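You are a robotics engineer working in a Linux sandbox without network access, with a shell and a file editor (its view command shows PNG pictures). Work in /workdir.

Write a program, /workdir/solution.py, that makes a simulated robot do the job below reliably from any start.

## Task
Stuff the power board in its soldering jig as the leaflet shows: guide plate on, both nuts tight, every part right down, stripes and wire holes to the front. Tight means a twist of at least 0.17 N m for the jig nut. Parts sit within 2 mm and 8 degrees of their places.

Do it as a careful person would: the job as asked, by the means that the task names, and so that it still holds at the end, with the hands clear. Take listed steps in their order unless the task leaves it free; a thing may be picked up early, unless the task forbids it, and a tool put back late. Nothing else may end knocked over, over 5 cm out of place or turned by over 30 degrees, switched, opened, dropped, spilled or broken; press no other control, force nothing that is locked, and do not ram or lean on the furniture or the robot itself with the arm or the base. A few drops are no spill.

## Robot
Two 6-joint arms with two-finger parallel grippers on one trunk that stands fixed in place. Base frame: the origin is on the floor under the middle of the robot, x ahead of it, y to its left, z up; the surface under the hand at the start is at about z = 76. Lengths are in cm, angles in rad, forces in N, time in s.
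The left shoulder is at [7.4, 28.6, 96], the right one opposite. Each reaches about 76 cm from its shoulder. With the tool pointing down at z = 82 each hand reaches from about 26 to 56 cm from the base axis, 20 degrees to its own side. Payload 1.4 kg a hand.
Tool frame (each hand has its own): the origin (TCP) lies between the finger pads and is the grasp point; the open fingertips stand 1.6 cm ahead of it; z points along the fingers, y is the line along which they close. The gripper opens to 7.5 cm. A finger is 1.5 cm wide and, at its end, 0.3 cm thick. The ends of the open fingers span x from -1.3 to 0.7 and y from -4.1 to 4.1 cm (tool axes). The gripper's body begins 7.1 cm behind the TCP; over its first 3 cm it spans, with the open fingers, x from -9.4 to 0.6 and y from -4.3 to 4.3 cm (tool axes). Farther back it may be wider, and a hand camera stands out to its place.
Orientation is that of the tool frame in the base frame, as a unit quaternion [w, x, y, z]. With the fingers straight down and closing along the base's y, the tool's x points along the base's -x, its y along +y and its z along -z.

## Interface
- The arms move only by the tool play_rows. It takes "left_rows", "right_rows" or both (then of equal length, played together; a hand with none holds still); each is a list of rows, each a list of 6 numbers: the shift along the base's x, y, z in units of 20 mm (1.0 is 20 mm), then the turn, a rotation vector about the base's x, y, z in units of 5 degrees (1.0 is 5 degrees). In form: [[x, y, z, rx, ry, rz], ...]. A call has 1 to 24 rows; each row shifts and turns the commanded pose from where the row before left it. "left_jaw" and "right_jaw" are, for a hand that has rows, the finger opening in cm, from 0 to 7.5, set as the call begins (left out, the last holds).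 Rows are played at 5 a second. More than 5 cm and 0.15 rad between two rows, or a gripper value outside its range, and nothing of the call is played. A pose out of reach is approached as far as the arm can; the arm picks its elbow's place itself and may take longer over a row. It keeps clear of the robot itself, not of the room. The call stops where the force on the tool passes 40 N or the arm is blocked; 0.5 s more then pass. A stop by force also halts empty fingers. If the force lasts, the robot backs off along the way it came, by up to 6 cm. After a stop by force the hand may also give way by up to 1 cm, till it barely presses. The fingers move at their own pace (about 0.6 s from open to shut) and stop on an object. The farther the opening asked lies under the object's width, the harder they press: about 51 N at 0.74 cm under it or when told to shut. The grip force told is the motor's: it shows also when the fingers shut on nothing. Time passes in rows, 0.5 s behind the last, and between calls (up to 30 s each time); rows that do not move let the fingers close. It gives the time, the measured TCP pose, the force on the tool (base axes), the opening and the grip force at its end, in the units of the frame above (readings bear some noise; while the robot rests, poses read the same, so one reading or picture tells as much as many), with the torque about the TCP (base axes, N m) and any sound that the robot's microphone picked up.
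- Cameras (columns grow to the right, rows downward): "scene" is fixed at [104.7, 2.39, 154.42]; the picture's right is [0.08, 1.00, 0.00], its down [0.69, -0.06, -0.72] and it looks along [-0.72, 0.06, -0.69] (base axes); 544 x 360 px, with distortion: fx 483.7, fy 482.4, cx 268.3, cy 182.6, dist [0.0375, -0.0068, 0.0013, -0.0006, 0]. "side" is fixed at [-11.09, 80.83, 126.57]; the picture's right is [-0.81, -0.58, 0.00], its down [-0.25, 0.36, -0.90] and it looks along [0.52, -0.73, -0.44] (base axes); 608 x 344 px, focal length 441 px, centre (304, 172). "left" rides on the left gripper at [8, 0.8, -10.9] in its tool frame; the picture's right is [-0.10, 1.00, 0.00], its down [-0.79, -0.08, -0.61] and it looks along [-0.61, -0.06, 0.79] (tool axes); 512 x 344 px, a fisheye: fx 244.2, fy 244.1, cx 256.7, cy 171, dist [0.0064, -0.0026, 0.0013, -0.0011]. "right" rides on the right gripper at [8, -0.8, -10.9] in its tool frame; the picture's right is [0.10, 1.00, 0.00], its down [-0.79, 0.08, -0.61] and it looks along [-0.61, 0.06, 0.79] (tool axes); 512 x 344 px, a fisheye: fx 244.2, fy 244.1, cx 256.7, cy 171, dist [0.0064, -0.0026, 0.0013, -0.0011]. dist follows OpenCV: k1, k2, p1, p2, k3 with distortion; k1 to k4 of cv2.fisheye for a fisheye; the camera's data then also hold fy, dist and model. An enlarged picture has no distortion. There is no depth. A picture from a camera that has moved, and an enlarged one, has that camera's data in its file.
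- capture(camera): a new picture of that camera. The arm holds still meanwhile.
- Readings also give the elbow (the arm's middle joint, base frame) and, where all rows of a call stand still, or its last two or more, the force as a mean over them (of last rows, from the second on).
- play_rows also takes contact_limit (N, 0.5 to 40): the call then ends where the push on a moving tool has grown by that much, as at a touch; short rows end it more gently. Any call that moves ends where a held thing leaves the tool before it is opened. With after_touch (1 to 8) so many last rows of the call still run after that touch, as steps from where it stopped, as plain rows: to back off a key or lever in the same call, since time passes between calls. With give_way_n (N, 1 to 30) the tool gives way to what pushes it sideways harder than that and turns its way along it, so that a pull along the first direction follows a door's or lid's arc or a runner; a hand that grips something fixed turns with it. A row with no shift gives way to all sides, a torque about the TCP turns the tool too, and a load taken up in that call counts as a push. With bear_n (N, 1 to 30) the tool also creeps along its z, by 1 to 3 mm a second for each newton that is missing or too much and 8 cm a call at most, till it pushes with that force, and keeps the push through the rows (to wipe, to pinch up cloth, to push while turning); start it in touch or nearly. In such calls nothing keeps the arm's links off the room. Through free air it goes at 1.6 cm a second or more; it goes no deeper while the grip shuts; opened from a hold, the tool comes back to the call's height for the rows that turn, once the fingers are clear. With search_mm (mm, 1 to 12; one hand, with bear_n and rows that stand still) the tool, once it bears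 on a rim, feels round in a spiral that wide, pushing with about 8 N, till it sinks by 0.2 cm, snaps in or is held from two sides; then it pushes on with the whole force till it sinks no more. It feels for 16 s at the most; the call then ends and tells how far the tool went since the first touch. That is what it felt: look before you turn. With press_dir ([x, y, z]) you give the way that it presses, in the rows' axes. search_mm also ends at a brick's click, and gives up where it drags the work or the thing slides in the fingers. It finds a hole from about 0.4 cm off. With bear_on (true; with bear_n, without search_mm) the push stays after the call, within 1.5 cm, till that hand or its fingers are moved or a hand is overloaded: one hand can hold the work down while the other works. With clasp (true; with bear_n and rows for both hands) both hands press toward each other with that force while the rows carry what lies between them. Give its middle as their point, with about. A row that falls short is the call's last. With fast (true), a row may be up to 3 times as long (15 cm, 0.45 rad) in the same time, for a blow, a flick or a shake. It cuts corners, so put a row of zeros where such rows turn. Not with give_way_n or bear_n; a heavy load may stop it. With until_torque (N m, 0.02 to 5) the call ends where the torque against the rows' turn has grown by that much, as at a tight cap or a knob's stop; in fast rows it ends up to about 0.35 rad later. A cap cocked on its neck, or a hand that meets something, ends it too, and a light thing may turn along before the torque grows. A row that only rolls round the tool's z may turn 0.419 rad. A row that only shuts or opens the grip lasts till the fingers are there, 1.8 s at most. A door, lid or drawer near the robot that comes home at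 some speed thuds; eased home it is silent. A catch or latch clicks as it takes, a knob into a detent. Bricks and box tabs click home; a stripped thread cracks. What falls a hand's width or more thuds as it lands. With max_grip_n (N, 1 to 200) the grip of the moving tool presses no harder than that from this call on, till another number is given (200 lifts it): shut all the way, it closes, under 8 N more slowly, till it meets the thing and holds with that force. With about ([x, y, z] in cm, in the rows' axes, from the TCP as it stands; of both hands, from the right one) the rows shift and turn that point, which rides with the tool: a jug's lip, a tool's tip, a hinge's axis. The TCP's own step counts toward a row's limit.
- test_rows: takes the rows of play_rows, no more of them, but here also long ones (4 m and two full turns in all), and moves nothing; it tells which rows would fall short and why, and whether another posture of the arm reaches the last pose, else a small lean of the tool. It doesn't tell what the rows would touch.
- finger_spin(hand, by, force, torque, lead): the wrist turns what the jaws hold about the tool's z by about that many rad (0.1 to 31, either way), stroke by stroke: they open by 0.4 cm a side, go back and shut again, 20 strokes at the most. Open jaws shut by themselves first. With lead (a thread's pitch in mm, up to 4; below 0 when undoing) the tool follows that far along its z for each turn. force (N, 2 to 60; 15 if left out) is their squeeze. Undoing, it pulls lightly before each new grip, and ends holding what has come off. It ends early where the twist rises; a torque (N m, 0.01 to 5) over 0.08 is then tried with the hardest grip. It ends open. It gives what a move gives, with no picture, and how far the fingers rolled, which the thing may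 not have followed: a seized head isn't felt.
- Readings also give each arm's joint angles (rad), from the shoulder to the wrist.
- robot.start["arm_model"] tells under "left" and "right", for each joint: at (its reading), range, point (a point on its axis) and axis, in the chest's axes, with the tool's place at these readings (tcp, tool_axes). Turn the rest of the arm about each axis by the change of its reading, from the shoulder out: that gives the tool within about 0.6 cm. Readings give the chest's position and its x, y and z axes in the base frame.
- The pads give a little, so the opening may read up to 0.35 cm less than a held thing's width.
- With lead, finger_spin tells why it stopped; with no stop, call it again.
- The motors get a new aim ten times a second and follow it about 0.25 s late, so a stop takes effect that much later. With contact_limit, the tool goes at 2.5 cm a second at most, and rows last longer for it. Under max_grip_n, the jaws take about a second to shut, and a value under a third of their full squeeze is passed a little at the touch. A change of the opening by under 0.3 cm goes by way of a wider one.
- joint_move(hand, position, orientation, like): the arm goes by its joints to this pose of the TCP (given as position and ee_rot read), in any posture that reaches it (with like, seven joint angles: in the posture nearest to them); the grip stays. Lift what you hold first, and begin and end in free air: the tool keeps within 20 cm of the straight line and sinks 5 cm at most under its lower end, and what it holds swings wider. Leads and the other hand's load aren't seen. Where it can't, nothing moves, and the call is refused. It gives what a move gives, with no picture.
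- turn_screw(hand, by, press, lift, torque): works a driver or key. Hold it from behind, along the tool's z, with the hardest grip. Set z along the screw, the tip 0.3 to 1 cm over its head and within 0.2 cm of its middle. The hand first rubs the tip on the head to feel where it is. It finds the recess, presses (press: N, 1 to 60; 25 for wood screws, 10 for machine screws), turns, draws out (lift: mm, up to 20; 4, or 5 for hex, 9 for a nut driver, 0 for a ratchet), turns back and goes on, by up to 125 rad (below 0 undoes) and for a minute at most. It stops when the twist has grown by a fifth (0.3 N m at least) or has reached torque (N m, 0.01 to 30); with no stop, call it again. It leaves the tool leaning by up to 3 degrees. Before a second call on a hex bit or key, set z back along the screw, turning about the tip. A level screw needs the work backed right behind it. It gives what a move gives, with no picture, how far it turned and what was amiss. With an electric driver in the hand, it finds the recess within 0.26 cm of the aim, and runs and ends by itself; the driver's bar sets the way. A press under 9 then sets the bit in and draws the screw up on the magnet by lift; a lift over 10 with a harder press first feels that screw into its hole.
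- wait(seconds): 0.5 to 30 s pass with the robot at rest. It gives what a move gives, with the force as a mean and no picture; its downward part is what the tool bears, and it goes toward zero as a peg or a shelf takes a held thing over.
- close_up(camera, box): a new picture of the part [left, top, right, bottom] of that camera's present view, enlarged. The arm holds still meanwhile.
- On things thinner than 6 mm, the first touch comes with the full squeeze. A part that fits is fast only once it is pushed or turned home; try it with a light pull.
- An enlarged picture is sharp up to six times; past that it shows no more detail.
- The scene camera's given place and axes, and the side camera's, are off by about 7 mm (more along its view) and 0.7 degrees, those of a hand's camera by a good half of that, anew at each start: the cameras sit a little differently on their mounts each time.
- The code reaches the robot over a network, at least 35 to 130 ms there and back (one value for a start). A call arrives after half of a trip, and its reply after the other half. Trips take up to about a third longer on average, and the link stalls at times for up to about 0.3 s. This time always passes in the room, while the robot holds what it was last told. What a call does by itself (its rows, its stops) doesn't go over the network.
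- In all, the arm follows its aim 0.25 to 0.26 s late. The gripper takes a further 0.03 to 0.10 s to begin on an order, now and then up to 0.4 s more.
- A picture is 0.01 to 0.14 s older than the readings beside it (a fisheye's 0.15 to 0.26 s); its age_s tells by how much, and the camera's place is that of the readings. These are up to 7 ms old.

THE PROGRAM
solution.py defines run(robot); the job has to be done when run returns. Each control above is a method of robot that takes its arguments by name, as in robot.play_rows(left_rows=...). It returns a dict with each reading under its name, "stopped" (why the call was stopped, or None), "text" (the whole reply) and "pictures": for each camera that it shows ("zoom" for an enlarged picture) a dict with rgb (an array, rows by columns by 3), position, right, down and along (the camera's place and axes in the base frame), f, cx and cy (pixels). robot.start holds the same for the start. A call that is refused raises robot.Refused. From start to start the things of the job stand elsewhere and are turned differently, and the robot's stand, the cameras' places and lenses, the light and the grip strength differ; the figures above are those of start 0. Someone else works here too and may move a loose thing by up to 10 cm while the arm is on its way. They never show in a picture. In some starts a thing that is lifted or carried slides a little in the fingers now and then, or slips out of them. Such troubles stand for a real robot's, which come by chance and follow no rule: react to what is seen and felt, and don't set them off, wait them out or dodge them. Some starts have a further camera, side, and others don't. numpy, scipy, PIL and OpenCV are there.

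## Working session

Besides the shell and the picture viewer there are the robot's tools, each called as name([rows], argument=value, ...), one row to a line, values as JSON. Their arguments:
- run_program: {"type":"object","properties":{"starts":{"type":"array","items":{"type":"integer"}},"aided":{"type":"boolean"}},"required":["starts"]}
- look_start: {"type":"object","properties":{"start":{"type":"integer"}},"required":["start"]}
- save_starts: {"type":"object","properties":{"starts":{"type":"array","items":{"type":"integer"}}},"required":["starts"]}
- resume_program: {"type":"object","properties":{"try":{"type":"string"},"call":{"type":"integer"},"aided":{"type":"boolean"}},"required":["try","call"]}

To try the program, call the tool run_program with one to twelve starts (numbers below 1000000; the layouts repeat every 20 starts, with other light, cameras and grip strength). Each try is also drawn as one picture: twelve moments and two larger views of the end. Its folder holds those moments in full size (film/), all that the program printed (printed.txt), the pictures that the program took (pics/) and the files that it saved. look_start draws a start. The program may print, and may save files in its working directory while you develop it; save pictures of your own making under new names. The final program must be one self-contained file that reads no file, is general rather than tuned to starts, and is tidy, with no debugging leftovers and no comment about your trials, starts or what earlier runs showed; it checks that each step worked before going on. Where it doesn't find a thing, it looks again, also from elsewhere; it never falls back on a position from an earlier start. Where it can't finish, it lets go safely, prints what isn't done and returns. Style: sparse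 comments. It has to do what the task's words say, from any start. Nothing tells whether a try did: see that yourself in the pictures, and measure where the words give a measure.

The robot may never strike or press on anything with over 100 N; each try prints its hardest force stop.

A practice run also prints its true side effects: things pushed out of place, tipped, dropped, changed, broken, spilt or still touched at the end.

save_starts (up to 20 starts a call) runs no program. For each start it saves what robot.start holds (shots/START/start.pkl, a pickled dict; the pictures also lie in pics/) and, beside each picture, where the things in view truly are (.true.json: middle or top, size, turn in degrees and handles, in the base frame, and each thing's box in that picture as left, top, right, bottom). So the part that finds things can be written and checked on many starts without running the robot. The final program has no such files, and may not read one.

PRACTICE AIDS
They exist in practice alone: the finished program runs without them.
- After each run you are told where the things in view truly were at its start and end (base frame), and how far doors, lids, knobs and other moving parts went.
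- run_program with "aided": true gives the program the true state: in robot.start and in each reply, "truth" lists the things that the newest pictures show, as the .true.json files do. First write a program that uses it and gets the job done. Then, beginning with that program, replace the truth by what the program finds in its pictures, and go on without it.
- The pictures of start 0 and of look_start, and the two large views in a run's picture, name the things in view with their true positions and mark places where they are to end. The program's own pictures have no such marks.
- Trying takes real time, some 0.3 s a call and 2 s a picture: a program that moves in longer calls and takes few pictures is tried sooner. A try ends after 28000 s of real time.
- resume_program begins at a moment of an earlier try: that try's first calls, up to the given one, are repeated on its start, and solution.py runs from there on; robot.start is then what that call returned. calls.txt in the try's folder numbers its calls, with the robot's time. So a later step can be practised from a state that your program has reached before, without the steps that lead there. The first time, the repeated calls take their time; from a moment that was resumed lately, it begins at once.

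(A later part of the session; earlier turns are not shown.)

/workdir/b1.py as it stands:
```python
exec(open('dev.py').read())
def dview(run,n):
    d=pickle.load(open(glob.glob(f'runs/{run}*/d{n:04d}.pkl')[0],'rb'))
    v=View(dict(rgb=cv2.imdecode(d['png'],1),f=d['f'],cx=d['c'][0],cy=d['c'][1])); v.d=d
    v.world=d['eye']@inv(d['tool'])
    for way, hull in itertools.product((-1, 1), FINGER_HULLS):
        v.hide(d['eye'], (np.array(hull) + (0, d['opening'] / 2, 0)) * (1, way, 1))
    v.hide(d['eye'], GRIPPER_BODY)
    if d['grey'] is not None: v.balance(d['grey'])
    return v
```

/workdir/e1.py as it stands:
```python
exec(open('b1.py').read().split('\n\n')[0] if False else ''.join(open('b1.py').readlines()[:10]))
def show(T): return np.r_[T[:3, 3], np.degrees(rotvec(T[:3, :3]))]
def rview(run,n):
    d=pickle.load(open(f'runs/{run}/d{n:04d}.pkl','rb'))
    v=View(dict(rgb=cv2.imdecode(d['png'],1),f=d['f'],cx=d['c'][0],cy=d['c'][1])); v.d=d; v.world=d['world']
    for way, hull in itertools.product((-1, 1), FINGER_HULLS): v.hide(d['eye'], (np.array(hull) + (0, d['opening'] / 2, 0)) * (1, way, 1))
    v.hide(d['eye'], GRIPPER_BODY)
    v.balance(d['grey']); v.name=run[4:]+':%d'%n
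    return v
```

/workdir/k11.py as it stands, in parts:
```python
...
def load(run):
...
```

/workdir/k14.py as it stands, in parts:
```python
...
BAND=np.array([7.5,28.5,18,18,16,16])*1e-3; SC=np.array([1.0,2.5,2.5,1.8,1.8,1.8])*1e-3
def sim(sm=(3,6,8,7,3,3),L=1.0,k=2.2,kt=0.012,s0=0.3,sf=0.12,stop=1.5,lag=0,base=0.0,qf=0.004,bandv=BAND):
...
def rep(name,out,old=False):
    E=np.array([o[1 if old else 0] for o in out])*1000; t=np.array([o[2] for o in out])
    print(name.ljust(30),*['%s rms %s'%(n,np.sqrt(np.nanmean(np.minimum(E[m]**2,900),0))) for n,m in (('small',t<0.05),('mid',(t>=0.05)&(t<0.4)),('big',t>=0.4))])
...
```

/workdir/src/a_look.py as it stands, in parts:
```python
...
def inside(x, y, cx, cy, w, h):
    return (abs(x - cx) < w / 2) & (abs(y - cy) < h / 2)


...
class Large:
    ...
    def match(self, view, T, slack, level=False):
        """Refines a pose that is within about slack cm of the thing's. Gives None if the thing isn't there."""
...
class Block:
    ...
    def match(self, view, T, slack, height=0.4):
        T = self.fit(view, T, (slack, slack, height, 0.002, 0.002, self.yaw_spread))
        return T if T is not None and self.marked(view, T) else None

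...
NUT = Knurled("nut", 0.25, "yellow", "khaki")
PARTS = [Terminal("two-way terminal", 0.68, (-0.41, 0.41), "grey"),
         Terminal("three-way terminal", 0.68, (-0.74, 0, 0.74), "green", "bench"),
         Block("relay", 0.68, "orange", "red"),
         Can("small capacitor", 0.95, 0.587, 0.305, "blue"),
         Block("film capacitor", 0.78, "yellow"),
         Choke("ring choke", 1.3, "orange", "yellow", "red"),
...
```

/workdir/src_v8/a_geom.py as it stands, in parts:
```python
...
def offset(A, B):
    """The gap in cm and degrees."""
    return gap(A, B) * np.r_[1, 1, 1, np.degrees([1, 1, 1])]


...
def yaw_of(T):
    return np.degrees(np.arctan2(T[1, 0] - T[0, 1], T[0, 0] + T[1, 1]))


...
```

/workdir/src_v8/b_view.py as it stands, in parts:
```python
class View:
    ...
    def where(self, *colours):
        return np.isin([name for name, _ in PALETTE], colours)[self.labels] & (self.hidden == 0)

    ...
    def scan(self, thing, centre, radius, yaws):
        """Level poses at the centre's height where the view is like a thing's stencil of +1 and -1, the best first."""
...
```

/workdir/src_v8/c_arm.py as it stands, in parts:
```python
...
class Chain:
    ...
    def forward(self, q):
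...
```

```bash
cd /workdir; cat > n5.py <<'E'
exec(open('e1.py').read())
import re,collections
np.set_printoptions(precision=2)
X=[18.4,25,31.6,37.6]
TRUE={'nut':[(-4,-10.6),(4,-10.6)],'two-way terminal':[(X[0],-8.8)],'three-way terminal':[(x,-8.8) for x in X[1:]],'relay':[(x,-4.2) for x in X],'film capacitor':[(x,0.6) for x in X[:2]],
 'small capacitor':[(x,0.6) for x in X[2:]],'transformer':[(X[0],6)],'ring choke':[(X[1],6)],'large capacitor':[(x,6) for x in X[2:]]}
out=[]
for run in sorted(glob.glob('runs/028_*')):
    run=run[5:]; k=0
    for f in sorted(glob.glob(f'runs/{run}/d*.pkl')):
        d=pickle.load(open(f,'rb'))
        if d['load'] or d['plate'] is None or len(d['blocks'])<2 or d['opening']<7.3 or d['f']>360: continue
        k+=1
        if k>int(sys.argv[1]): break
        n=int(f[-8:-4]); v=rview(run,n); plate=d['plate']; x,y=d['tool'][:2,3]
        for kind in [NUT]+PARTS:
            for T in v.scan(kind,np.array([x,y,plate[2,3]+kind.rests]),15,yaw_of(plate)+kind.yaws)[:8]:
                seen=kind.match(v,v.world@T,0.4)
                if seen is None: continue
                g=offset(plate,inv(v.world)@seen)
                if inside(*g[:2],0,0,30,17): continue
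                ok=min(norm(g[:2]-t) for t in TRUE[kind.name])<1.2
                out.append((kind.name,ok,run,n,v.share,v.points,g,g[2]-kind.rests,seen))
pickle.dump(out,open('n5.pkl','wb'))
for name in TRUE:
    R=[r for r in out if r[0]==name]; G=[r for r in R if r[1]]
    print(name,'true',len(G),'share',np.percentile([r[4] for r in G],[0,10,50]),'dz',np.percentile([r[7] for r in G],[0,10,90,100]))
    for r in R:
        if not r[1]: print('    ',r[2][-2:],r[3],'%.2f'%r[4],r[5],r[6],'%.2f'%r[7])
E
time python n5.py 14
```

```text
nut true 129 share [0.68 0.83 0.93] dz [-1.13 -0.08  0.11  0.21]
     23 322 0.60 36 [18.47  0.92 -1.59  0.   -0.   -0.  ] -0.09
     24 255 0.95 57 [-1.04 -9.75 -1.49 -0.   -0.   -0.  ] 0.01
     24 383 0.63 38 [24.61  1.19 -0.95 -0.   -0.    0.  ] 0.55
     24 383 0.62 37 [17.48  1.47 -1.6   0.   -0.    0.  ] -0.10
     25 535 0.58 35 [17.64  1.42 -1.66 -0.   -0.    0.  ] -0.16
     25 537 0.67 40 [24.53  0.88 -1.05  0.   -0.    0.  ] 0.45
     25 537 0.72 43 [17.23  1.29 -1.83 -0.   -0.   -0.  ] -0.33
     27 192 0.58 28 [19.27  1.41 -1.43 -0.   -0.   -0.  ] 0.07
     28 331 0.58 35 [24.43  1.27 -1.49 -0.    0.   -0.  ] 0.01
     29 355 0.63 38 [24.56  1.28 -1.31 -0.   -0.   -0.  ] 0.19
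     30 310 0.58 35 [25.    1.26 -1.64 -0.   -0.    0.  ] -0.14
     30 310 0.68 41 [17.7   1.31 -1.69 -0.   -0.    0.  ] -0.19
     31 360 0.70 42 [24.47  1.32 -1.38 -0.    0.    0.  ] 0.12
     31 360 0.58 35 [17.51  1.45 -1.69 -0.   -0.    0.  ] -0.19
     33 387 0.65 39 [24.53  1.27 -1.42 -0.    0.   -0.  ] 0.08
     33 583 0.63 38 [17.71  1.34 -1.6  -0.   -0.   -0.  ] -0.10
two-way terminal true 14 share [0.72 0.85 0.91] dz [-0.2   0.05  0.31  0.42]
three-way terminal true 48 share [0.71 0.8  0.91] dz [-0.    0.14  0.5   0.64]
relay true 97 share [0.8  0.85 0.96] dz [-0.23 -0.14  0.19  0.33]
film capacitor true 79 share [0.87 0.88 0.97] dz [-0.2  -0.1   0.1   0.16]
small capacitor true 31 share [0.85 0.88 0.91] dz [-0.1  -0.07  0.01  0.03]
transformer true 33 share [0.82 0.86 0.99] dz [-0.15 -0.13  0.26  0.45]
ring choke true 20 share [0.74 0.98 1.  ] dz [-0.57 -0.52  0.01  0.11]
     28 74 0.66 52 [ 18.28   0.14   1.29   0.    -0.   -21.39] 0.19
large capacitor true 45 share [0.73 0.78 0.9 ] dz [-0.19 -0.14  0.03  0.15]
real	2m45.642s
user	2m41.944s
sys	0m4.389s
```

```bash
cd /workdir; cat k12.py k14.py; cat k11.py
```

```text
import glob,pickle
exec(open('k11.py').read().split("if __name__")[0])
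from multiprocessing import Pool
def one(run):
    ch,M,stops=load(run); out=[]
    for side in ch:
        C=ch[side]; T=None; seg=0
        for n,s,q,c,cm,q2,band,free,tool,rd,fn in M:
            if s!=side: continue
            mot=np.array(rd[9:])[[0,1,3,4,5,6]]
            if T is None: T=C.forward(q)[0]
            A,B=C.forward(c)[0],C.forward(cm[-1])[0]
            T=pose(T[:3,3]+B[:3,3]-A[:3,3],B[:3,:3]@A[:3,:3].T@T[:3,:3])
            if n in stops: T=C.forward(mot)[0]; seg+=1
            qc=C.solve(T,cm[-1])
            if qc is None: continue
            F,J=C.forward(qc); G=inv(J)@np.block([[np.eye(3),np.zeros((3,3))],[np.zeros((3,3)),F[:3,:3]]])
            last=cm[-1]-(cm[-3] if len(cm)>2 else q)
            out.append(dict(run=run,side=side,seg=seg,n=n,fn=fn,free=free and n not in stops,q=q2,dq=q2-q,true=qc-q2,mine=cm[-1]-q2,G=G,reach=norm(C.reach(q2)[:2]),rows=len(cm),last=last,band=band,cm=cm,c=c,q0=q,stop=stops.get(n),mot=mot,F=np.array(rd[:3])))
    return out
if __name__=='__main__':
    runs=[r[5:] for r in sorted(glob.glob('runs/02[68]_start*'))]
    D=sum(Pool(4).map(one,runs),[]); pickle.dump(D,open('slack.pkl','wb')); print(len(D))
import pickle,numpy as np,collections,sys
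from numpy.linalg import norm,inv
np.set_printoptions(precision=1,suppress=True,linewidth=200)
D=[d for d in pickle.load(open('slack.pkl','rb')) if not d['run'].endswith('33')]; groups=collections.defaultdict(list)
for d in D: groups[d['run'],d['side']].append(d)
BAND=np.array([7.5,28.5,18,18,16,16])*1e-3; SC=np.array([1.0,2.5,2.5,1.8,1.8,1.8])*1e-3
def sim(sm=(3,6,8,7,3,3),L=1.0,k=2.2,kt=0.012,s0=0.3,sf=0.12,stop=1.5,lag=0,base=0.0,qf=0.004,bandv=BAND):
    sm=np.array(sm)*1e-3; out=[]
    for key,g in groups.items():
        x=np.r_[np.zeros(12),bandv]; P=np.diag(np.r_[np.zeros(6),sm**2,(sf*bandv)**2]); K=inv(g[0]['G']); P[:6,:6]=K@np.diag((s0*bandv)**2)@K.T
        for d in g:
            kept=np.exp(-norm(d['dq'])/L-base); F=np.r_[np.ones(6),[kept]*6,np.ones(6)]
            x=x*F; P=P*np.outer(F,F)+np.diag(np.r_[[1e-5]*3,[1e-8]*3,(1-kept**2)*sm**2,(qf*bandv)**2])
            if d['stop']:
                x[:6]=0; K=inv(d['G']); P[:6]=0; P[:,:6]=0; P[:6,:6]=K@np.diag((stop*bandv*(1,1,1,1,1,2))**2)@K.T
            if not d['free']: continue
            way=np.sign(d['mine']); ran=d['dq']*way>0.003; sc=np.r_[1,0.1+d['reach']/44.5,1,1,1,1]
            H=np.c_[-d['G'],np.eye(6),np.diag(way*sc)]; e=d['true']-H@x-lag*np.clip(d['dq'],-0.5,0.5)
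            out.append((np.where(ran,e,np.nan),np.where(ran,d['mine']-way*d['band'],np.nan),norm(d['dq']),d['dq'],way,d))
            if ran.any():
                H=H[ran]; R=np.diag(((k*SC)**2+(kt*d['dq'])**2)[ran]); S=H@P@H.T+R; G=P@H.T@inv(S); x=x+G@e[ran]; P=P-G@S@G.T
    return out
def rep(name,out,old=False):
    E=np.array([o[1 if old else 0] for o in out])*1000; t=np.array([o[2] for o in out])
    print(name.ljust(30),*['%s rms %s'%(n,np.sqrt(np.nanmean(np.minimum(E[m]**2,900),0))) for n,m in (('small',t<0.05),('mid',(t>=0.05)&(t<0.4)),('big',t>=0.4))])
if __name__=='__main__':
    o=sim(); rep('old',o,True); rep('new',o)
    for kw in (dict(L=0.4),dict(L=3),dict(k=3.5),dict(k=1.5),dict(kt=0.03),dict(kt=0.004),dict(sm=(2,3,4,4,2,2)),dict(sm=(4,9,12,10,5,5)),dict(s0=0.1),dict(lag=0.01),dict(base=0.05)):
        rep(str(kw),sim(**kw))
import pickle,sys,re,numpy as np
exec(open('dev.py').read())
np.set_printoptions(precision=0,suppress=True,linewidth=200)
def load(run):
    lay=int(run[-2:])%20
    S=pickle.load(open('shots/%d/start.pkl'%lay,'rb'))
    chest=pose(S["chest position"], rot(rotvec(np.array(S["chest axes"]).T)))
    ch={a:Chain(S['arm_model'][a],chest) for a in('left','right')}
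    M=pickle.load(open('runs/%s/moves.pkl'%run,'rb'))
    stops={}
    for l in open('runs/%s/log.txt'%run):
        m=re.match(r'\[(\d+) \d+s\] CALL play_rows(.*)',l)
        if m and 'stopped' in l: stops[int(m[1])]=l
    return ch,M,stops
if __name__=='__main__':
    ch,M,stops=load(sys.argv[1]); side=sys.argv[2]; C=ch[side]; T=None
    for n,s,q,c,cm,q2,band,free,tool,rd,fn in M:
        if s!=side: continue
        mot=np.array(rd[9:])[[0,1,3,4,5,6]]
        if T is None: T=C.forward(q)[0]
        A,B=C.forward(c)[0],C.forward(cm[-1])[0]
        T=pose(T[:3,3]+B[:3,3]-A[:3,3],B[:3,:3]@A[:3,:3].T@T[:3,:3])
        if n in stops: T=C.forward(mot)[0]
        qc=C.solve(T,cm[-1])
        i=lambda v: ' '.join('%5d'%x for x in np.round(v*1000))
        if int(sys.argv[3])<=n<=int(sys.argv[4]): print(n,fn[:6].ljust(6),'F' if free else ' ','q',i(q2),'| dq',i(q2-q),'| true-q',i(qc-q2),'| true-mine',i(qc-cm[-1]),stops.get(n,'')[20:130])
```

```bash
cd /workdir; python k14.py | head -3; python k11.py 028_start23 left 115 200 | cut -c1-200
```

```text
old                            small rms [ 3.5  5.7 11.6  9.1  7.   4.3] mid rms [3.7 6.9 9.5 9.3 4.2 3.7] big rms [ 4.3 11.5 10.5 10.8  6.6  6.4]
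new                            small rms [3.2 5.4 9.8 8.2 4.9 4.1] mid rms [3.4 6.1 9.  9.2 4.  3.6] big rms [ 3.8  8.4 11.6 10.2  5.7  5. ]
{'L': 0.4}                     small rms [3.2 5.4 9.9 8.  4.8 4.1] mid rms [3.5 6.3 9.1 9.  4.  3.7] big rms [ 3.8  8.4 11.8 10.2  5.6  5. ]
```

```bash
cd /workdir; python k11.py 028_start23 right 108 200 | cut -c1-220
```

```text
109 follow F q   920   785  1443   654  1823   914 | dq     1    26    24   -47     0     5 | true-q     9    25    17   -19   -12    14 | true-mine     0   -14    -3    -7    30     0 
110 settle F q   920   790  1447   654  1799   914 | dq     0     5     4     0   -24     0 | true-q     4    29     3    18   -15     7 | true-mine     0    -7    -3    -4    30    -1 
111 grip     q   920   790  1447   658  1799   914 | dq     0     0     0     4     0     0 | true-q     2    13    -3     3    -7     3 | true-mine     0    -4    -8    -5     1    -1 
112 follow F q   920   705  1326   854  1799   914 | dq     0   -85  -121   196     0     0 | true-q     0   -34   -26    21    -7     1 | true-mine     0     0   -13    -3     1    -1 
114 follow F q   584   906   974  1020  1312  -854 | dq  -336   201  -351   166  -487 -1768 | true-q    -8    29   -27    19   -18   -19 | true-mine    -3    16   -45    31   -12    -1 
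116 follow F q   584   903  1042   937  1320  -860 | dq     0    -3    67   -83     8    -5 | true-q    -8   -43    12   -18    10   -18 | true-mine     1    -2   -41    29    -5    -3 
117 settle F q   584   909  1046   932  1320  -854 | dq     0     6     5    -5     0     5 | true-q    -3    31    -2    -4     3    21 | true-mine     1    -4    -8     1    -4    -2 
118 settle F q   584   909  1046   932  1320  -842 | dq     0     0     0     0     0    12 | true-q    -1    15    -9     2     0    19 | true-mine     1    -2   -15     8    -4     2 
120 dip      q   584   932  1048   925  1320  -842 | dq     0    23     2    -7     0     0 | true-q     1    35   -16    15    -4     2 | true-mine     1    -3   -14     8    -4     2 
121 follow   q   585   922  1074   902  1320  -846 | dq     1   -10    26   -23     0    -3 | true-q     9    33    28    28   -16     5 | true-mine     1    -4   -12     7    -4     2 
122 follow   q   627   986   948  1051  1817  1154 | dq    42    64  -126   149   497  2000 | true-q    18    39   -19    30    28    21 | true-mine     5    11   -40    31    10     4 
123 follow   q   629   986   941  1055  1826  1164 | dq     2     0    -7     4     9     9 | true-q    16   -64     0   -19    29    12 | true-mine     5    13   -44    32    11     4 
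124 follow   q   629   986   941  1055  1826  1164 | dq     0     0     0     0     0     0 | true-q    17   -42    16   -16    24   -21 | true-mine     5    11   -41    31    11     4 
125 grip     q   632   986   942  1055  1830  1164 | dq     3     0     0     0     4     0 | true-q     8   -15   -14     8    13    -9 | true-mine     5    12   -43    32    11     4 
126 follow F q   586   936  1044   942  1277 -1034 | dq   -46   -50   103  -113  -553 -2198 | true-q   -14    31     1     4   -17   -24 | true-mine     0    -2   -16    10    -6     1 
128 settle F q   579   936  1058   942  1277 -1036 | dq    -7     0    14     0     0    -1 | true-q   -15    15    -3    13   -10   -12 | true-mine    -5    -2   -18    22    -2    -3 
129 grip     q   579   936  1058   937  1277 -1038 | dq     0     0     0    -5     0    -2 | true-q   -10     7   -12    22    -6    -5 | true-mine    -6    -1   -21    22    -2    -3 
130 follow   q   629   974   985  1015  1826  1138 | dq    50    38   -73    78   549  2176 | true-q    10    24   -26    30    30    36 | true-mine    -4    -2   -20    20     2    -2 
131 grip     q   629   974   978  1025  1835  1154 | dq     0     0    -7    10     9    16 | true-q     3    11   -17    15     7     1 | true-mine    -4    -1   -21    21     2    -2 
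132 follow F q   579   936  1042   949  1281 -1042 | dq   -50   -38    64   -76  -554 -2196 | true-q   -13    34    -1     9   -18   -21 | true-mine    -6    -2   -20    22    -2    -3 
134 settle F q   579   936  1042   949  1281 -1042 | dq     0     0     0     0     0     0 | true-q    -9    16     9     2   -10    15 | true-mine    -5    -2   -21    27    -3    -3 
135 settle F q   579   936  1060   949  1281 -1039 | dq     0     0    18     0     0     2 | true-q    -7     7     2    -5    -7    15 | true-mine    -5    -2   -21    27    -3    -3 
136 settle F q   579   934  1040   947  1281 -1039 | dq     0    -2   -20    -2     0     0 | true-q    -6     6   -28    -9    -5     6 | true-mine    -5    -1   -22    28    -3    -3 
137 grip     q   579   934  1040   953  1275 -1037 | dq     0     0     0     6    -6     2 | true-q    -5     3   -22     4     2    -1 | true-mine    -5     0   -17    28    -3    -3 
138 follow   q   627   934  1040   969  1833  1134 | dq    48     0     0    16   558  2171 | true-q    10    33   -37    52    18    37 | true-mine    -6   -25    32   -16    -7    -4 
139 grip     q   627   934  1039   987  1833  1148 | dq     0     0    -1    18     0    14 | true-q     2     5    -4     2     5     2 | true-mine    -6   -24    30   -14    -7    -4 
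140 follow F q   579   937  1044   961  1281 -1046 | dq   -48     3     5   -26  -552 -2194 | true-q   -12    35     0     1   -18   -17 | true-mine    -4    -1   -14    27    -3    -4 
142 grip     q   579   937  1044   954  1281 -1048 | dq     0     0     0    -7     0    -2 | true-q    -8    17   -10    18   -10    -7 | true-mine    -3    -1   -19    20    -3    -1 
143 follow   q   629   968   988  1011  1821  1128 | dq    50    31   -56    57   540  2177 | true-q    11    24   -25    31    26    36 | true-mine    -2    -4   -13    14     1     0 
144 grip     q   629   968   988  1018  1828  1142 | dq     0     0     0     7     7    14 | true-q     4    10   -20    16     7     4 | true-mine    -2    -3   -13    15     1     0 
145 follow F q   581   951  1030   959  1282 -1042 | dq   -48   -17    42   -59  -546 -2184 | true-q   -13    20    11    -4   -19   -20 | true-mine    -3    -1   -18    20    -3    -1 
147 grip     q   581   950  1030   959  1282 -1042 | dq     0    -1     0     0     0     0 | true-q    -9    11     2     5   -12   -11 | true-mine    -5    -1    -7    14    -5    -2 
148 follow   q   625   953  1023   980  1823  1138 | dq    44     3    -7    21   541  2179 | true-q    10    28   -17    28    21    28 | true-mine    -3   -17    23   -13    -2    -1 
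149 grip     q   625   953  1020   988  1826  1148 | dq     0     0    -3     8     3    10 | true-q     3     6     5     0     7     3 | true-mine    -4   -16    22   -13    -2    -1 
150 follow F q   579   948  1042   947  1277 -1042 | dq   -46    -5    21   -41  -549 -2189 | true-q   -13    24    12     0   -16   -21 | true-mine    -5    -1    -7    14    -4    -2 
152 grip     q   579   948  1042   947  1277 -1042 | dq     0     0     0     0     0    -1 | true-q    -8    11     3    10    -8   -11 | true-mine    -4    -1    -5    19    -1    -3 
153 follow   q   625   937  1058   947  1821  1132 | dq    46   -11    17     0   544  2174 | true-q     9    32   -22    42    22    33 | true-mine    -6   -26    42   -25    -9    -4 
154 grip     q   625   937  1058   960  1824  1144 | dq     0     0     0    13     3    13 | true-q     2     4     8    -3     3     2 | true-mine    -6   -25    40   -23    -9    -4 
155 follow F q   579   946  1044   949  1282 -1044 | dq   -46     9   -14   -11  -542 -2189 | true-q   -12    27    12     2   -17   -19 | true-mine    -4    -2    -5    18    -1    -3 
157 grip     q   579   946  1044   949  1282 -1046 | dq     0     0     0     0     0    -2 | true-q    -8    11     3    11   -10    -8 | true-mine    -3    -5    -6    20    -3    -2 
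158 follow   q   627   944  1052   950  1823  1130 | dq    48    -2     7     1   541  2177 | true-q    11    24   -21    48    16    34 | true-mine    -4   -27    37   -18    -6    -2 
159 grip     q   627   944  1052   962  1823  1144 | dq     0     0     0    12     0    14 | true-q     3    -1     6     4     5     2 | true-mine    -4   -26    35   -17    -6    -2 
160 follow F q   579   944  1052   951  1282 -1046 | dq   -48     0     0   -11  -541 -2191 | true-q   -11    25     6     1   -19   -16 | true-mine    -3    -5    -5    20    -3    -2 
162 grip     q   579   944  1052   944  1282 -1050 | dq     0     0     0    -7     0    -3 | true-q    -7    10     0    17   -11    -5 | true-mine    -2    -5    -6    19    -4     0 
163 follow   q   631   949  1040   962  1826  1130 | dq    52     5   -11    18   544  2180 | true-q     8    25   -18    35    17    34 | true-mine    -2   -27    37   -18    -4     0 
164 grip     q   631   949  1042   971  1828  1142 | dq     0     0     2     9     2    12 | true-q     3     0     5     1     4     5 | true-mine    -2   -26    35   -17    -4     0 
165 follow F q   582   939  1056   945  1284 -1042 | dq   -49   -10    14   -26  -544 -2185 | true-q   -14    30     2     4   -22   -18 | true-mine    -2    -5    -5    19    -4     0 
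167 grip     q   581   939  1056   940  1282 -1046 | dq    -1     0     0    -5    -2    -4 | true-q    -8    13    -8    19   -13    -5 | true-mine    -5    -5   -17    23    -7    -1 
168 follow   q   629   960  1013   988  1831  1138 | dq    48    21   -43    48   549  2185 | true-q    11    33   -40    45    21    28 | true-mine    -1   -14     2     6     4     2 
169 grip     q   629   961  1006  1004  1835  1150 | dq     0     1    -7    16     4    11 | true-q     5     9   -13    10     8     4 | true-mine    -1   -14     1     7     3     2 
170 follow F q   579   948  1042   951  1277 -1042 | dq   -50   -13    36   -53  -558 -2191 | true-q   -13    22     6     1   -18   -19 | true-mine    -5    -5   -16    23    -7    -1 
172 grip     q   577   948  1042   949  1277 -1042 | dq    -2     0     0    -2     0    -1 | true-q    -7     9    -4    12   -11    -9 | true-mine    -4    -4   -13    19    -4    -1 
173 follow   q   629   948  1040   962  1831  1138 | dq    52     0    -2    13   554  2180 | true-q    11    29   -32    45    18    36 | true-mine    -3   -13     3     5     1     0 
174 grip     q   629   953  1028   981  1833  1156 | dq     0     5   -12    19     2    19 | true-q     4     4    -3     7     7    -1 | true-mine    -3   -12     2     6     1     0 
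175 follow F q   579   936  1050   940  1281 -1042 | dq   -50   -17    21   -41  -552 -2199 | true-q   -13    34     4     7   -19   -19 | true-mine    -4    -5   -11    19    -4    -1 
177 settle F q   579   936  1056   940  1281 -1042 | dq     0     0     6     0     0     0 | true-q    -8    15    16    -4   -12   -10 | true-mine    -4    -5   -14    25    -4    -2 
178 settle F q   579   936  1080   935  1281 -1042 | dq     0     0    24    -5     0     0 | true-q    -6     5     4   -11    -8    -6 | true-mine    -4    -5    -8    25    -4    -2 
179 settle F q   579   934  1072   926  1281 -1042 | dq     0    -2    -7    -9     0     0 | true-q    -5     3   -34    -8    -6    -4 | true-mine    -4    -4   -11    17    -5    -1 
180 grip     q   579   934  1070   926  1281 -1042 | dq     0     0    -2     0     0     0 | true-q    -4    -1   -21     3    -6    -3 | true-mine    -4    -4   -13    14    -5    -1 
181 follow   q   631   975   988  1008  1833  1136 | dq    52    41   -82    82   552  2178 | true-q    12    31   -34    38    27    37 | true-mine    -1    -2   -18    19     5     0 
182 grip     q   631   975   983  1020  1842  1152 | dq     0     0    -5    12     9    16 | true-q     6    15   -21    16     7     2 | true-mine    -1    -1   -18    19     5     0 
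183 follow F q   579   944  1052   938  1277 -1042 | dq   -52   -31    68   -82  -565 -2194 | true-q   -12    26     4     2   -15   -19 | true-mine    -4    -5   -11    14    -4    -2 
185 grip     q   579   943  1052   938  1277 -1044 | dq     0    -1     0     0     0    -2 | true-q    -8    12    -6    12    -8    -8 | true-mine    -3    -5   -15    21    -1    -2 
186 follow   q   627   961  1013   988  1830  1142 | dq    48    18   -38    50   553  2187 | true-q    12    30   -35    44    23    24 | true-mine    -3    -7   -11    16     0    -2 
187 grip     q   627   965  1006  1006  1831  1150 | dq     0     4    -7    18     1     7 | true-q     5     8   -16    13    10     4 | true-mine    -3    -7   -11    17     0    -2 
188 follow F q   581   941  1056   940  1282 -1042 | dq   -46   -24    49   -66  -549 -2192 | true-q   -13    30    -2     6   -17   -19 | true-mine    -3    -5   -14    21    -1    -2 
190 grip     q   581   939  1056   938  1282 -1046 | dq     0    -2     0    -2     0    -4 | true-q    -9    15   -13    18   -10    -6 | true-mine    -5    -4   -22    25    -2    -2 
191 follow   q   627   977   979  1015  1826  1136 | dq    46    38   -76    77   544  2182 | true-q    11    27   -36    42    26    27 | true-mine    -3    -2   -26    27     2    -1 
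192 grip     q   627   977   979  1025  1831  1146 | dq     0     0     0    10     5    10 | true-q     4    13   -32    25     9     3 | true-mine    -3    -2   -26    27     2    -1 
193 follow F q   581   937  1060   935  1281 -1040 | dq   -46   -40    81   -90  -550 -2185 | true-q   -15    34   -13    14   -17   -22 | true-mine    -5    -5   -20    25    -2    -2 
195 settle F q   581   937  1062   935  1281 -1050 | dq     0     0     2     0     0   -10 | true-q   -10    15    -4     2   -10   -15 | true-mine    -6    -5   -31    33    -3    -4 
196 settle F q   581   937  1068   933  1281 -1050 | dq     0     0     5    -2     0     0 | true-q    -8     5     1    -6    -6    -7 | true-mine    -6    -5   -31    33    -3     2 
197 grip     q   579   937  1068   928  1281 -1052 | dq    -2     0     0    -5     0    -2 | true-q    -5     1   -13    19    -5     0 | true-mine    -6    -4   -25    33    -3     2 
198 follow   q   631   967  1013   988  1826  1136 | dq    52    30   -54    60   545  2187 | true-q     9    23   -37    50    27    32 | true-mine    -5   -15    -4    15    -1     2 
199 grip     q   631   967  1011  1001  1830  1150 | dq     0     0    -2    13     4    14 | true-q     2     5   -20    20     8     3 | true-mine    -6   -14    -5    16    -1     2 
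200 follow F q   577   944  1048   951  1284 -1038 | dq   -54   -23    37   -50  -546 -2187 | true-q   -12    28    -3     4   -21   -20 | true-mine    -6    -5   -23    32    -3     2 
```

```bash
cd /workdir; cat > k15.py <<'E'
exec(open('k14.py').read().split("if __name__")[0])
def sim2(q=0.008,k=2.2,kt=0.012,s0=0.01,sf=0.12,qf=0.004,L=1e9,stop=1.0,bandv=BAND,q0=1e-6):
    out=[]
    for key,g in groups.items():
        x=np.r_[np.zeros(6),bandv]; P=np.diag(np.r_[[s0**2]*6,(sf*bandv)**2])
        for d in g:
            x[:6]*=np.exp(-norm(d['dq'])/L)
            P=P+np.diag(np.r_[[(q*norm(d['dq']))**2+q0]*6,(qf*bandv)**2])
            if d['stop']: x[:6]=0; P[:6,:6]+=np.diag((stop*bandv)**2)
            if not d['free']: continue
            way=np.sign(d['mine']); ran=d['dq']*way>0.003; sc=np.r_[1,0.1+d['reach']/44.5,1,1,1,1]
            H=np.c_[np.eye(6),np.diag(way*sc)]; e=d['true']-H@x
            out.append((np.where(ran,e,np.nan),np.where(ran,d['mine']-way*d['band'],np.nan),norm(d['dq']),d['dq'],way,d))
            if ran.any():
                H=H[ran]; R=np.diag(((k*SC)**2+(kt*d['dq'])**2)[ran]); S=H@P@H.T+R; G=P@H.T@inv(S); x=x+G@e[ran]; P=P-G@S@G.T
    return out
o=sim(); rep('old',o,True); rep('new',o); rep('min',sim2())
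for kw in (dict(q=0.004),dict(q=0.002),dict(L=3),dict(L=1),dict(k=3.5),dict(q0=1e-7),dict(q=0.004,L=3,q0=1e-7)): rep(str(kw),sim2(**kw))
# bias per joint: mean of true slack by direction
for j in range(6):
    for w in (-1,1):
        v=np.array([d['true'][j]/(1 if j!=1 else 0.1+d['reach']/44.5) for d in D if d['free'] and d['seg']==0 and d['dq'][j]*w>0.01 and np.sign(d['mine'][j])==w])*1000
        print(j,w,len(v),'%.1f %.1f'%(v.mean(),v.std()),end=' | ')
    print()
E
python k15.py
```

```text
old                            small rms [ 3.5  5.7 11.6  9.1  7.   4.3] mid rms [3.7 6.9 9.5 9.3 4.2 3.7] big rms [ 4.3 11.5 10.5 10.8  6.6  6.4]
new                            small rms [3.2 5.4 9.8 8.2 4.9 4.1] mid rms [3.4 6.1 9.  9.2 4.  3.6] big rms [ 3.8  8.4 11.6 10.2  5.7  5. ]
min                            small rms [ 3.5  5.9 11.6  9.   6.3  4.1] mid rms [ 3.8  7.1 11.6  9.7  4.7  3.6] big rms [ 4.8 10.5 14.2 13.5  7.9  5.6]
{'q': 0.004}                   small rms [ 3.6  6.1 11.5  8.9  6.2  4. ] mid rms [ 3.9  7.1 11.9 10.1  4.8  3.6] big rms [ 4.6 10.1 13.8 13.   7.5  5.4]
{'q': 0.002}                   small rms [ 3.6  6.7 11.5  8.8  6.   4. ] mid rms [ 4.   7.4 12.1 10.3  4.8  3.7] big rms [ 4.5  9.7 13.5 12.5  7.1  5.3]
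{'L': 3}                       small rms [ 3.4  5.7 11.7  8.9  6.2  4.4] mid rms [ 3.5  6.8 10.9  9.8  4.4  4.7] big rms [ 4.7 10.1 13.6 12.9  8.3  8.9]
{'L': 1}                       small rms [ 3.4  5.8 11.6  8.9  6.2  5. ] mid rms [ 3.6  7.2 11.5 10.7  4.7  7.1] big rms [ 5.  10.7 14.6 13.7  8.9 11.3]
{'k': 3.5}                     small rms [ 3.6  6.  11.5  9.   6.3  4.1] mid rms [ 3.8  7.  11.6  9.7  4.6  3.5] big rms [ 4.8 10.3 13.9 13.2  7.7  5.5]
{'q0': 1e-07}                  small rms [ 3.5  5.9 11.6  9.1  6.3  4.1] mid rms [ 3.8  7.  11.6  9.7  4.7  3.6] big rms [ 4.9 10.5 14.2 13.4  7.9  5.6]
{'q': 0.004, 'L': 3, 'q0': 1e-07} small rms [ 3.4  6.1 11.7  8.8  6.1  5.2] mid rms [ 3.7  7.  11.1 10.1  4.7  6.7] big rms [ 4.7 10.  13.6 12.8  8.2  9.3]
0 -1 824 -8.5 5.0 | 0 1 416 5.5 4.5 | 
1 -1 701 -32.3 14.4 | 1 1 1059 26.0 12.5 | 
2 -1 824 -25.5 23.7 | 2 1 1251 11.0 19.4 | 
3 -1 1409 -13.9 19.1 | 3 1 942 20.3 17.0 | 
4 -1 621 -17.7 6.5 | 4 1 553 13.4 9.0 | 
5 -1 899 -18.1 6.3 | 5 1 685 15.0 5.5 | 
```

```bash
cd /workdir; cat > k16.py <<'E'
exec(open('k11.py').read().split("if __name__")[0])
np.set_printoptions(precision=2)
for run in ('028_start23','028_start30'):
    ch,M,stops=load(run)
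    for side in ch:
        E=np.array([ch[side].forward(np.array(rd[9:])[[0,1,3,4,5,6]])[0][:3,3]-rd[6:9] for n,s,q,c,cm,q2,band,free,tool,rd,fn in M if s==side])
        print(run,side,E.mean(0),E.std(0),np.abs(E).max(0))
E
python k16.py; python k11.py 028_start30 left 5 100 | cut -c1-220 | grep ' F '
```

```text
028_start23 left [-0.02 -0.02 -0.  ] [0.03 0.03 0.03] [0.08 0.1  0.08]
028_start23 right [-0.02 -0.02  0.01] [0.03 0.03 0.04] [0.13 0.1  0.11]
028_start30 left [-0.01 -0.02 -0.02] [0.03 0.03 0.03] [0.09 0.09 0.1 ]
028_start30 right [-0.01 -0.01 -0.01] [0.03 0.03 0.03] [0.09 0.08 0.1 ]
5 follow F q   322   436  1460  1252  1563   314 | dq   846   394  -446    53    -7   833 | true-q     6    29   -32    21    -6    19 | true-mine     1     2    -2     1     2    -2 
7 follow F q   315   438  1446  1261  1578   322 | dq    -7     2   -14     9    15     9 | true-q    -8    29   -28    16    17    13 | true-mine    -2     3   -12     4     9     1 
9 follow F q   496   670  1176  1299  1577   494 | dq   181   232  -270    38    -1   171 | true-q     9    31   -35    24   -15    15 | true-mine     0     4   -13     4     6    -3 
11 follow F q   373   505  1498  1092  1577   362 | dq  -123  -165   323  -207     0  -131 | true-q    -7   -29     9   -11   -13   -12 | true-mine     0     0   -10     3     5    -1 
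13 follow F q   556   724  1210  1161  1576   541 | dq   183   219  -288    69    -1   178 | true-q     6    27   -28    20    -9    18 | true-mine     1     0   -12     7     6     1 
15 follow F q   310   681  1328  1080  1567  -216 | dq  -246   -43   117   -81    -9  -756 | true-q    -3   -32    13   -17   -13   -15 | true-mine    -3    -2    -9     2    -1     0 
17 follow F q   482   506  1604   979  1584   818 | dq   172  -175   276  -101    17  1033 | true-q     9   -28    21   -21    13    16 | true-mine     6     3   -16     9     9     2 
19 follow F q   665   304  1598  1179  1570   652 | dq   183  -202    -6   200   -14  -166 | true-q     9   -24   -14    10   -13   -10 | true-mine     0     1    -5    -2    -1     1 
21 follow F q  -103   520  1672   888  1679  1448 | dq  -768   216    74  -291   109   796 | true-q    -6    22    11   -14    14    20 | true-mine     3     1     1    -3     2     6 
23 follow F q  -114   544  1738   792  1675  1438 | dq   -11    24    66   -96    -4    -9 | true-q    -7    22    12   -16   -15   -12 | true-mine     3    -3    -5     1     0     6 
25 follow F q  -114   584  1768   719  1675  1438 | dq     0    40    30   -73     0    -1 | true-q    -9    21    16   -20   -14   -14 | true-mine     2    -4    -5     0     0     4 
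27 follow F q  -114   491  1658   926  1675  1438 | dq     0   -93  -110   207     0     0 | true-q    -3   -38   -20    15    -7    -4 | true-mine     2    -2    -7    -1     0     4 
28 follow F q   439   792  1164   987  1598   416 | dq   553   301  -494    61   -77 -1021 | true-q     5    19   -18    14   -15   -16 | true-mine    -5     1   -16     9   -11    -2 
30 follow F q   434   801  1268   849  1599   410 | dq    -5     9   105  -138     1    -6 | true-q   -10    23    10   -17    15   -10 | true-mine    -4   -11    -2    -2    -2    -2 
31 settle F q   434   801  1274   841  1599   420 | dq     0     0     5    -8     0     9 | true-q     8     7    -3   -14     7    16 | true-mine    -2    -9    -6    -2    -2     4 
38 follow F q   437   833  1064  1072  1610   420 | dq     0   -52  -121   158     0     0 | true-q     3   -30   -36    26    -3    10 | true-mine    -2    -3   -23     4    -2     3 
39 follow F q   660   744   910  1409  1577   654 | dq   223   -89  -153   337   -33   234 | true-q     6   -24   -23    21   -17    17 | true-mine    -3     7   -32    13     1     2 
41 follow F q   305   400  1469  1202  1562   304 | dq  -355  -344   558  -207   -15  -349 | true-q     1   -32    14   -10   -12    -7 | true-mine    -2     2   -23     7    -8     3 
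43 follow F q    82   581  1196  1308  1568    82 | dq  -223   181  -272   106     6  -223 | true-q    -4    18   -10     5    15    -9 | true-mine    -2    -1   -15     7    -2     6 
45 follow F q  -430   640  1461   979  1580  1126 | dq  -512    59   264  -329    12  1045 | true-q    -5    27    12   -15    18    16 | true-mine    10   -12    -7    12    13    13 
47 follow F q  -433   680  1524   876  1580  1118 | dq    -3    40    64  -103     0    -9 | true-q   -12    30     8   -14   -18   -14 | true-mine     5    -5    -4     2     4     8 
49 follow F q  -442   721  1550   808  1580  1108 | dq    -9    41    26   -68     0   -10 | true-q   -11    28    11   -15   -17   -10 | true-mine    -2    -2    -6     2     4     2 
51 follow F q  -442   639  1444  1004  1580  1108 | dq     0   -82  -106   196     0     0 | true-q    -6   -37   -28    22    -6    -3 | true-mine    -3     1    -9     2     4     3 
52 follow F q   449   806  1156  1123  1572   426 | dq   891   167  -288   119    -8  -681 | true-q     5    21   -25    17   -11   -12 | true-mine    -8   -15    10    -5    -3    -2 
54 follow F q   449   811  1201  1048  1575   424 | dq     0     5    44   -75     3    -3 | true-q     2    20    11   -17    17    -8 | true-mine    -6   -14     0    -2     2     0 
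55 settle F q   449   811  1201  1043  1575   428 | dq     0     0     0    -5     0     5 | true-q    -2     5     3   -16    10    19 | true-mine    -5   -12    -4    -1     3     5 
62 follow F q   445   794  1128  1151  1575   428 | dq    -1   -59  -113   165     0     0 | true-q    -5   -32   -27    16     9    -2 | true-mine    -6    -8   -10     2     2     5 
64 follow F q  -550    21  1888  1166  1563  -544 | dq  -995  -773   759    15   -12  -972 | true-q    -8   -27   -10    15   -11   -16 | true-mine    -3     6   -20     5    -8     8 
74 follow F q   433   488  1494  1103  1596   426 | dq   983   467  -393   -63    33   969 | true-q     7    22   -23    12    15    17 | true-mine    -4    -6   -20    12    25    -2 
76 follow F q  -569    11  1898  1170  1596  -568 | dq -1002  -477   404    67     0  -994 | true-q     6    15   -15    12   -13    -5 | true-mine    -6    -6   -10     1    23    -4 
```

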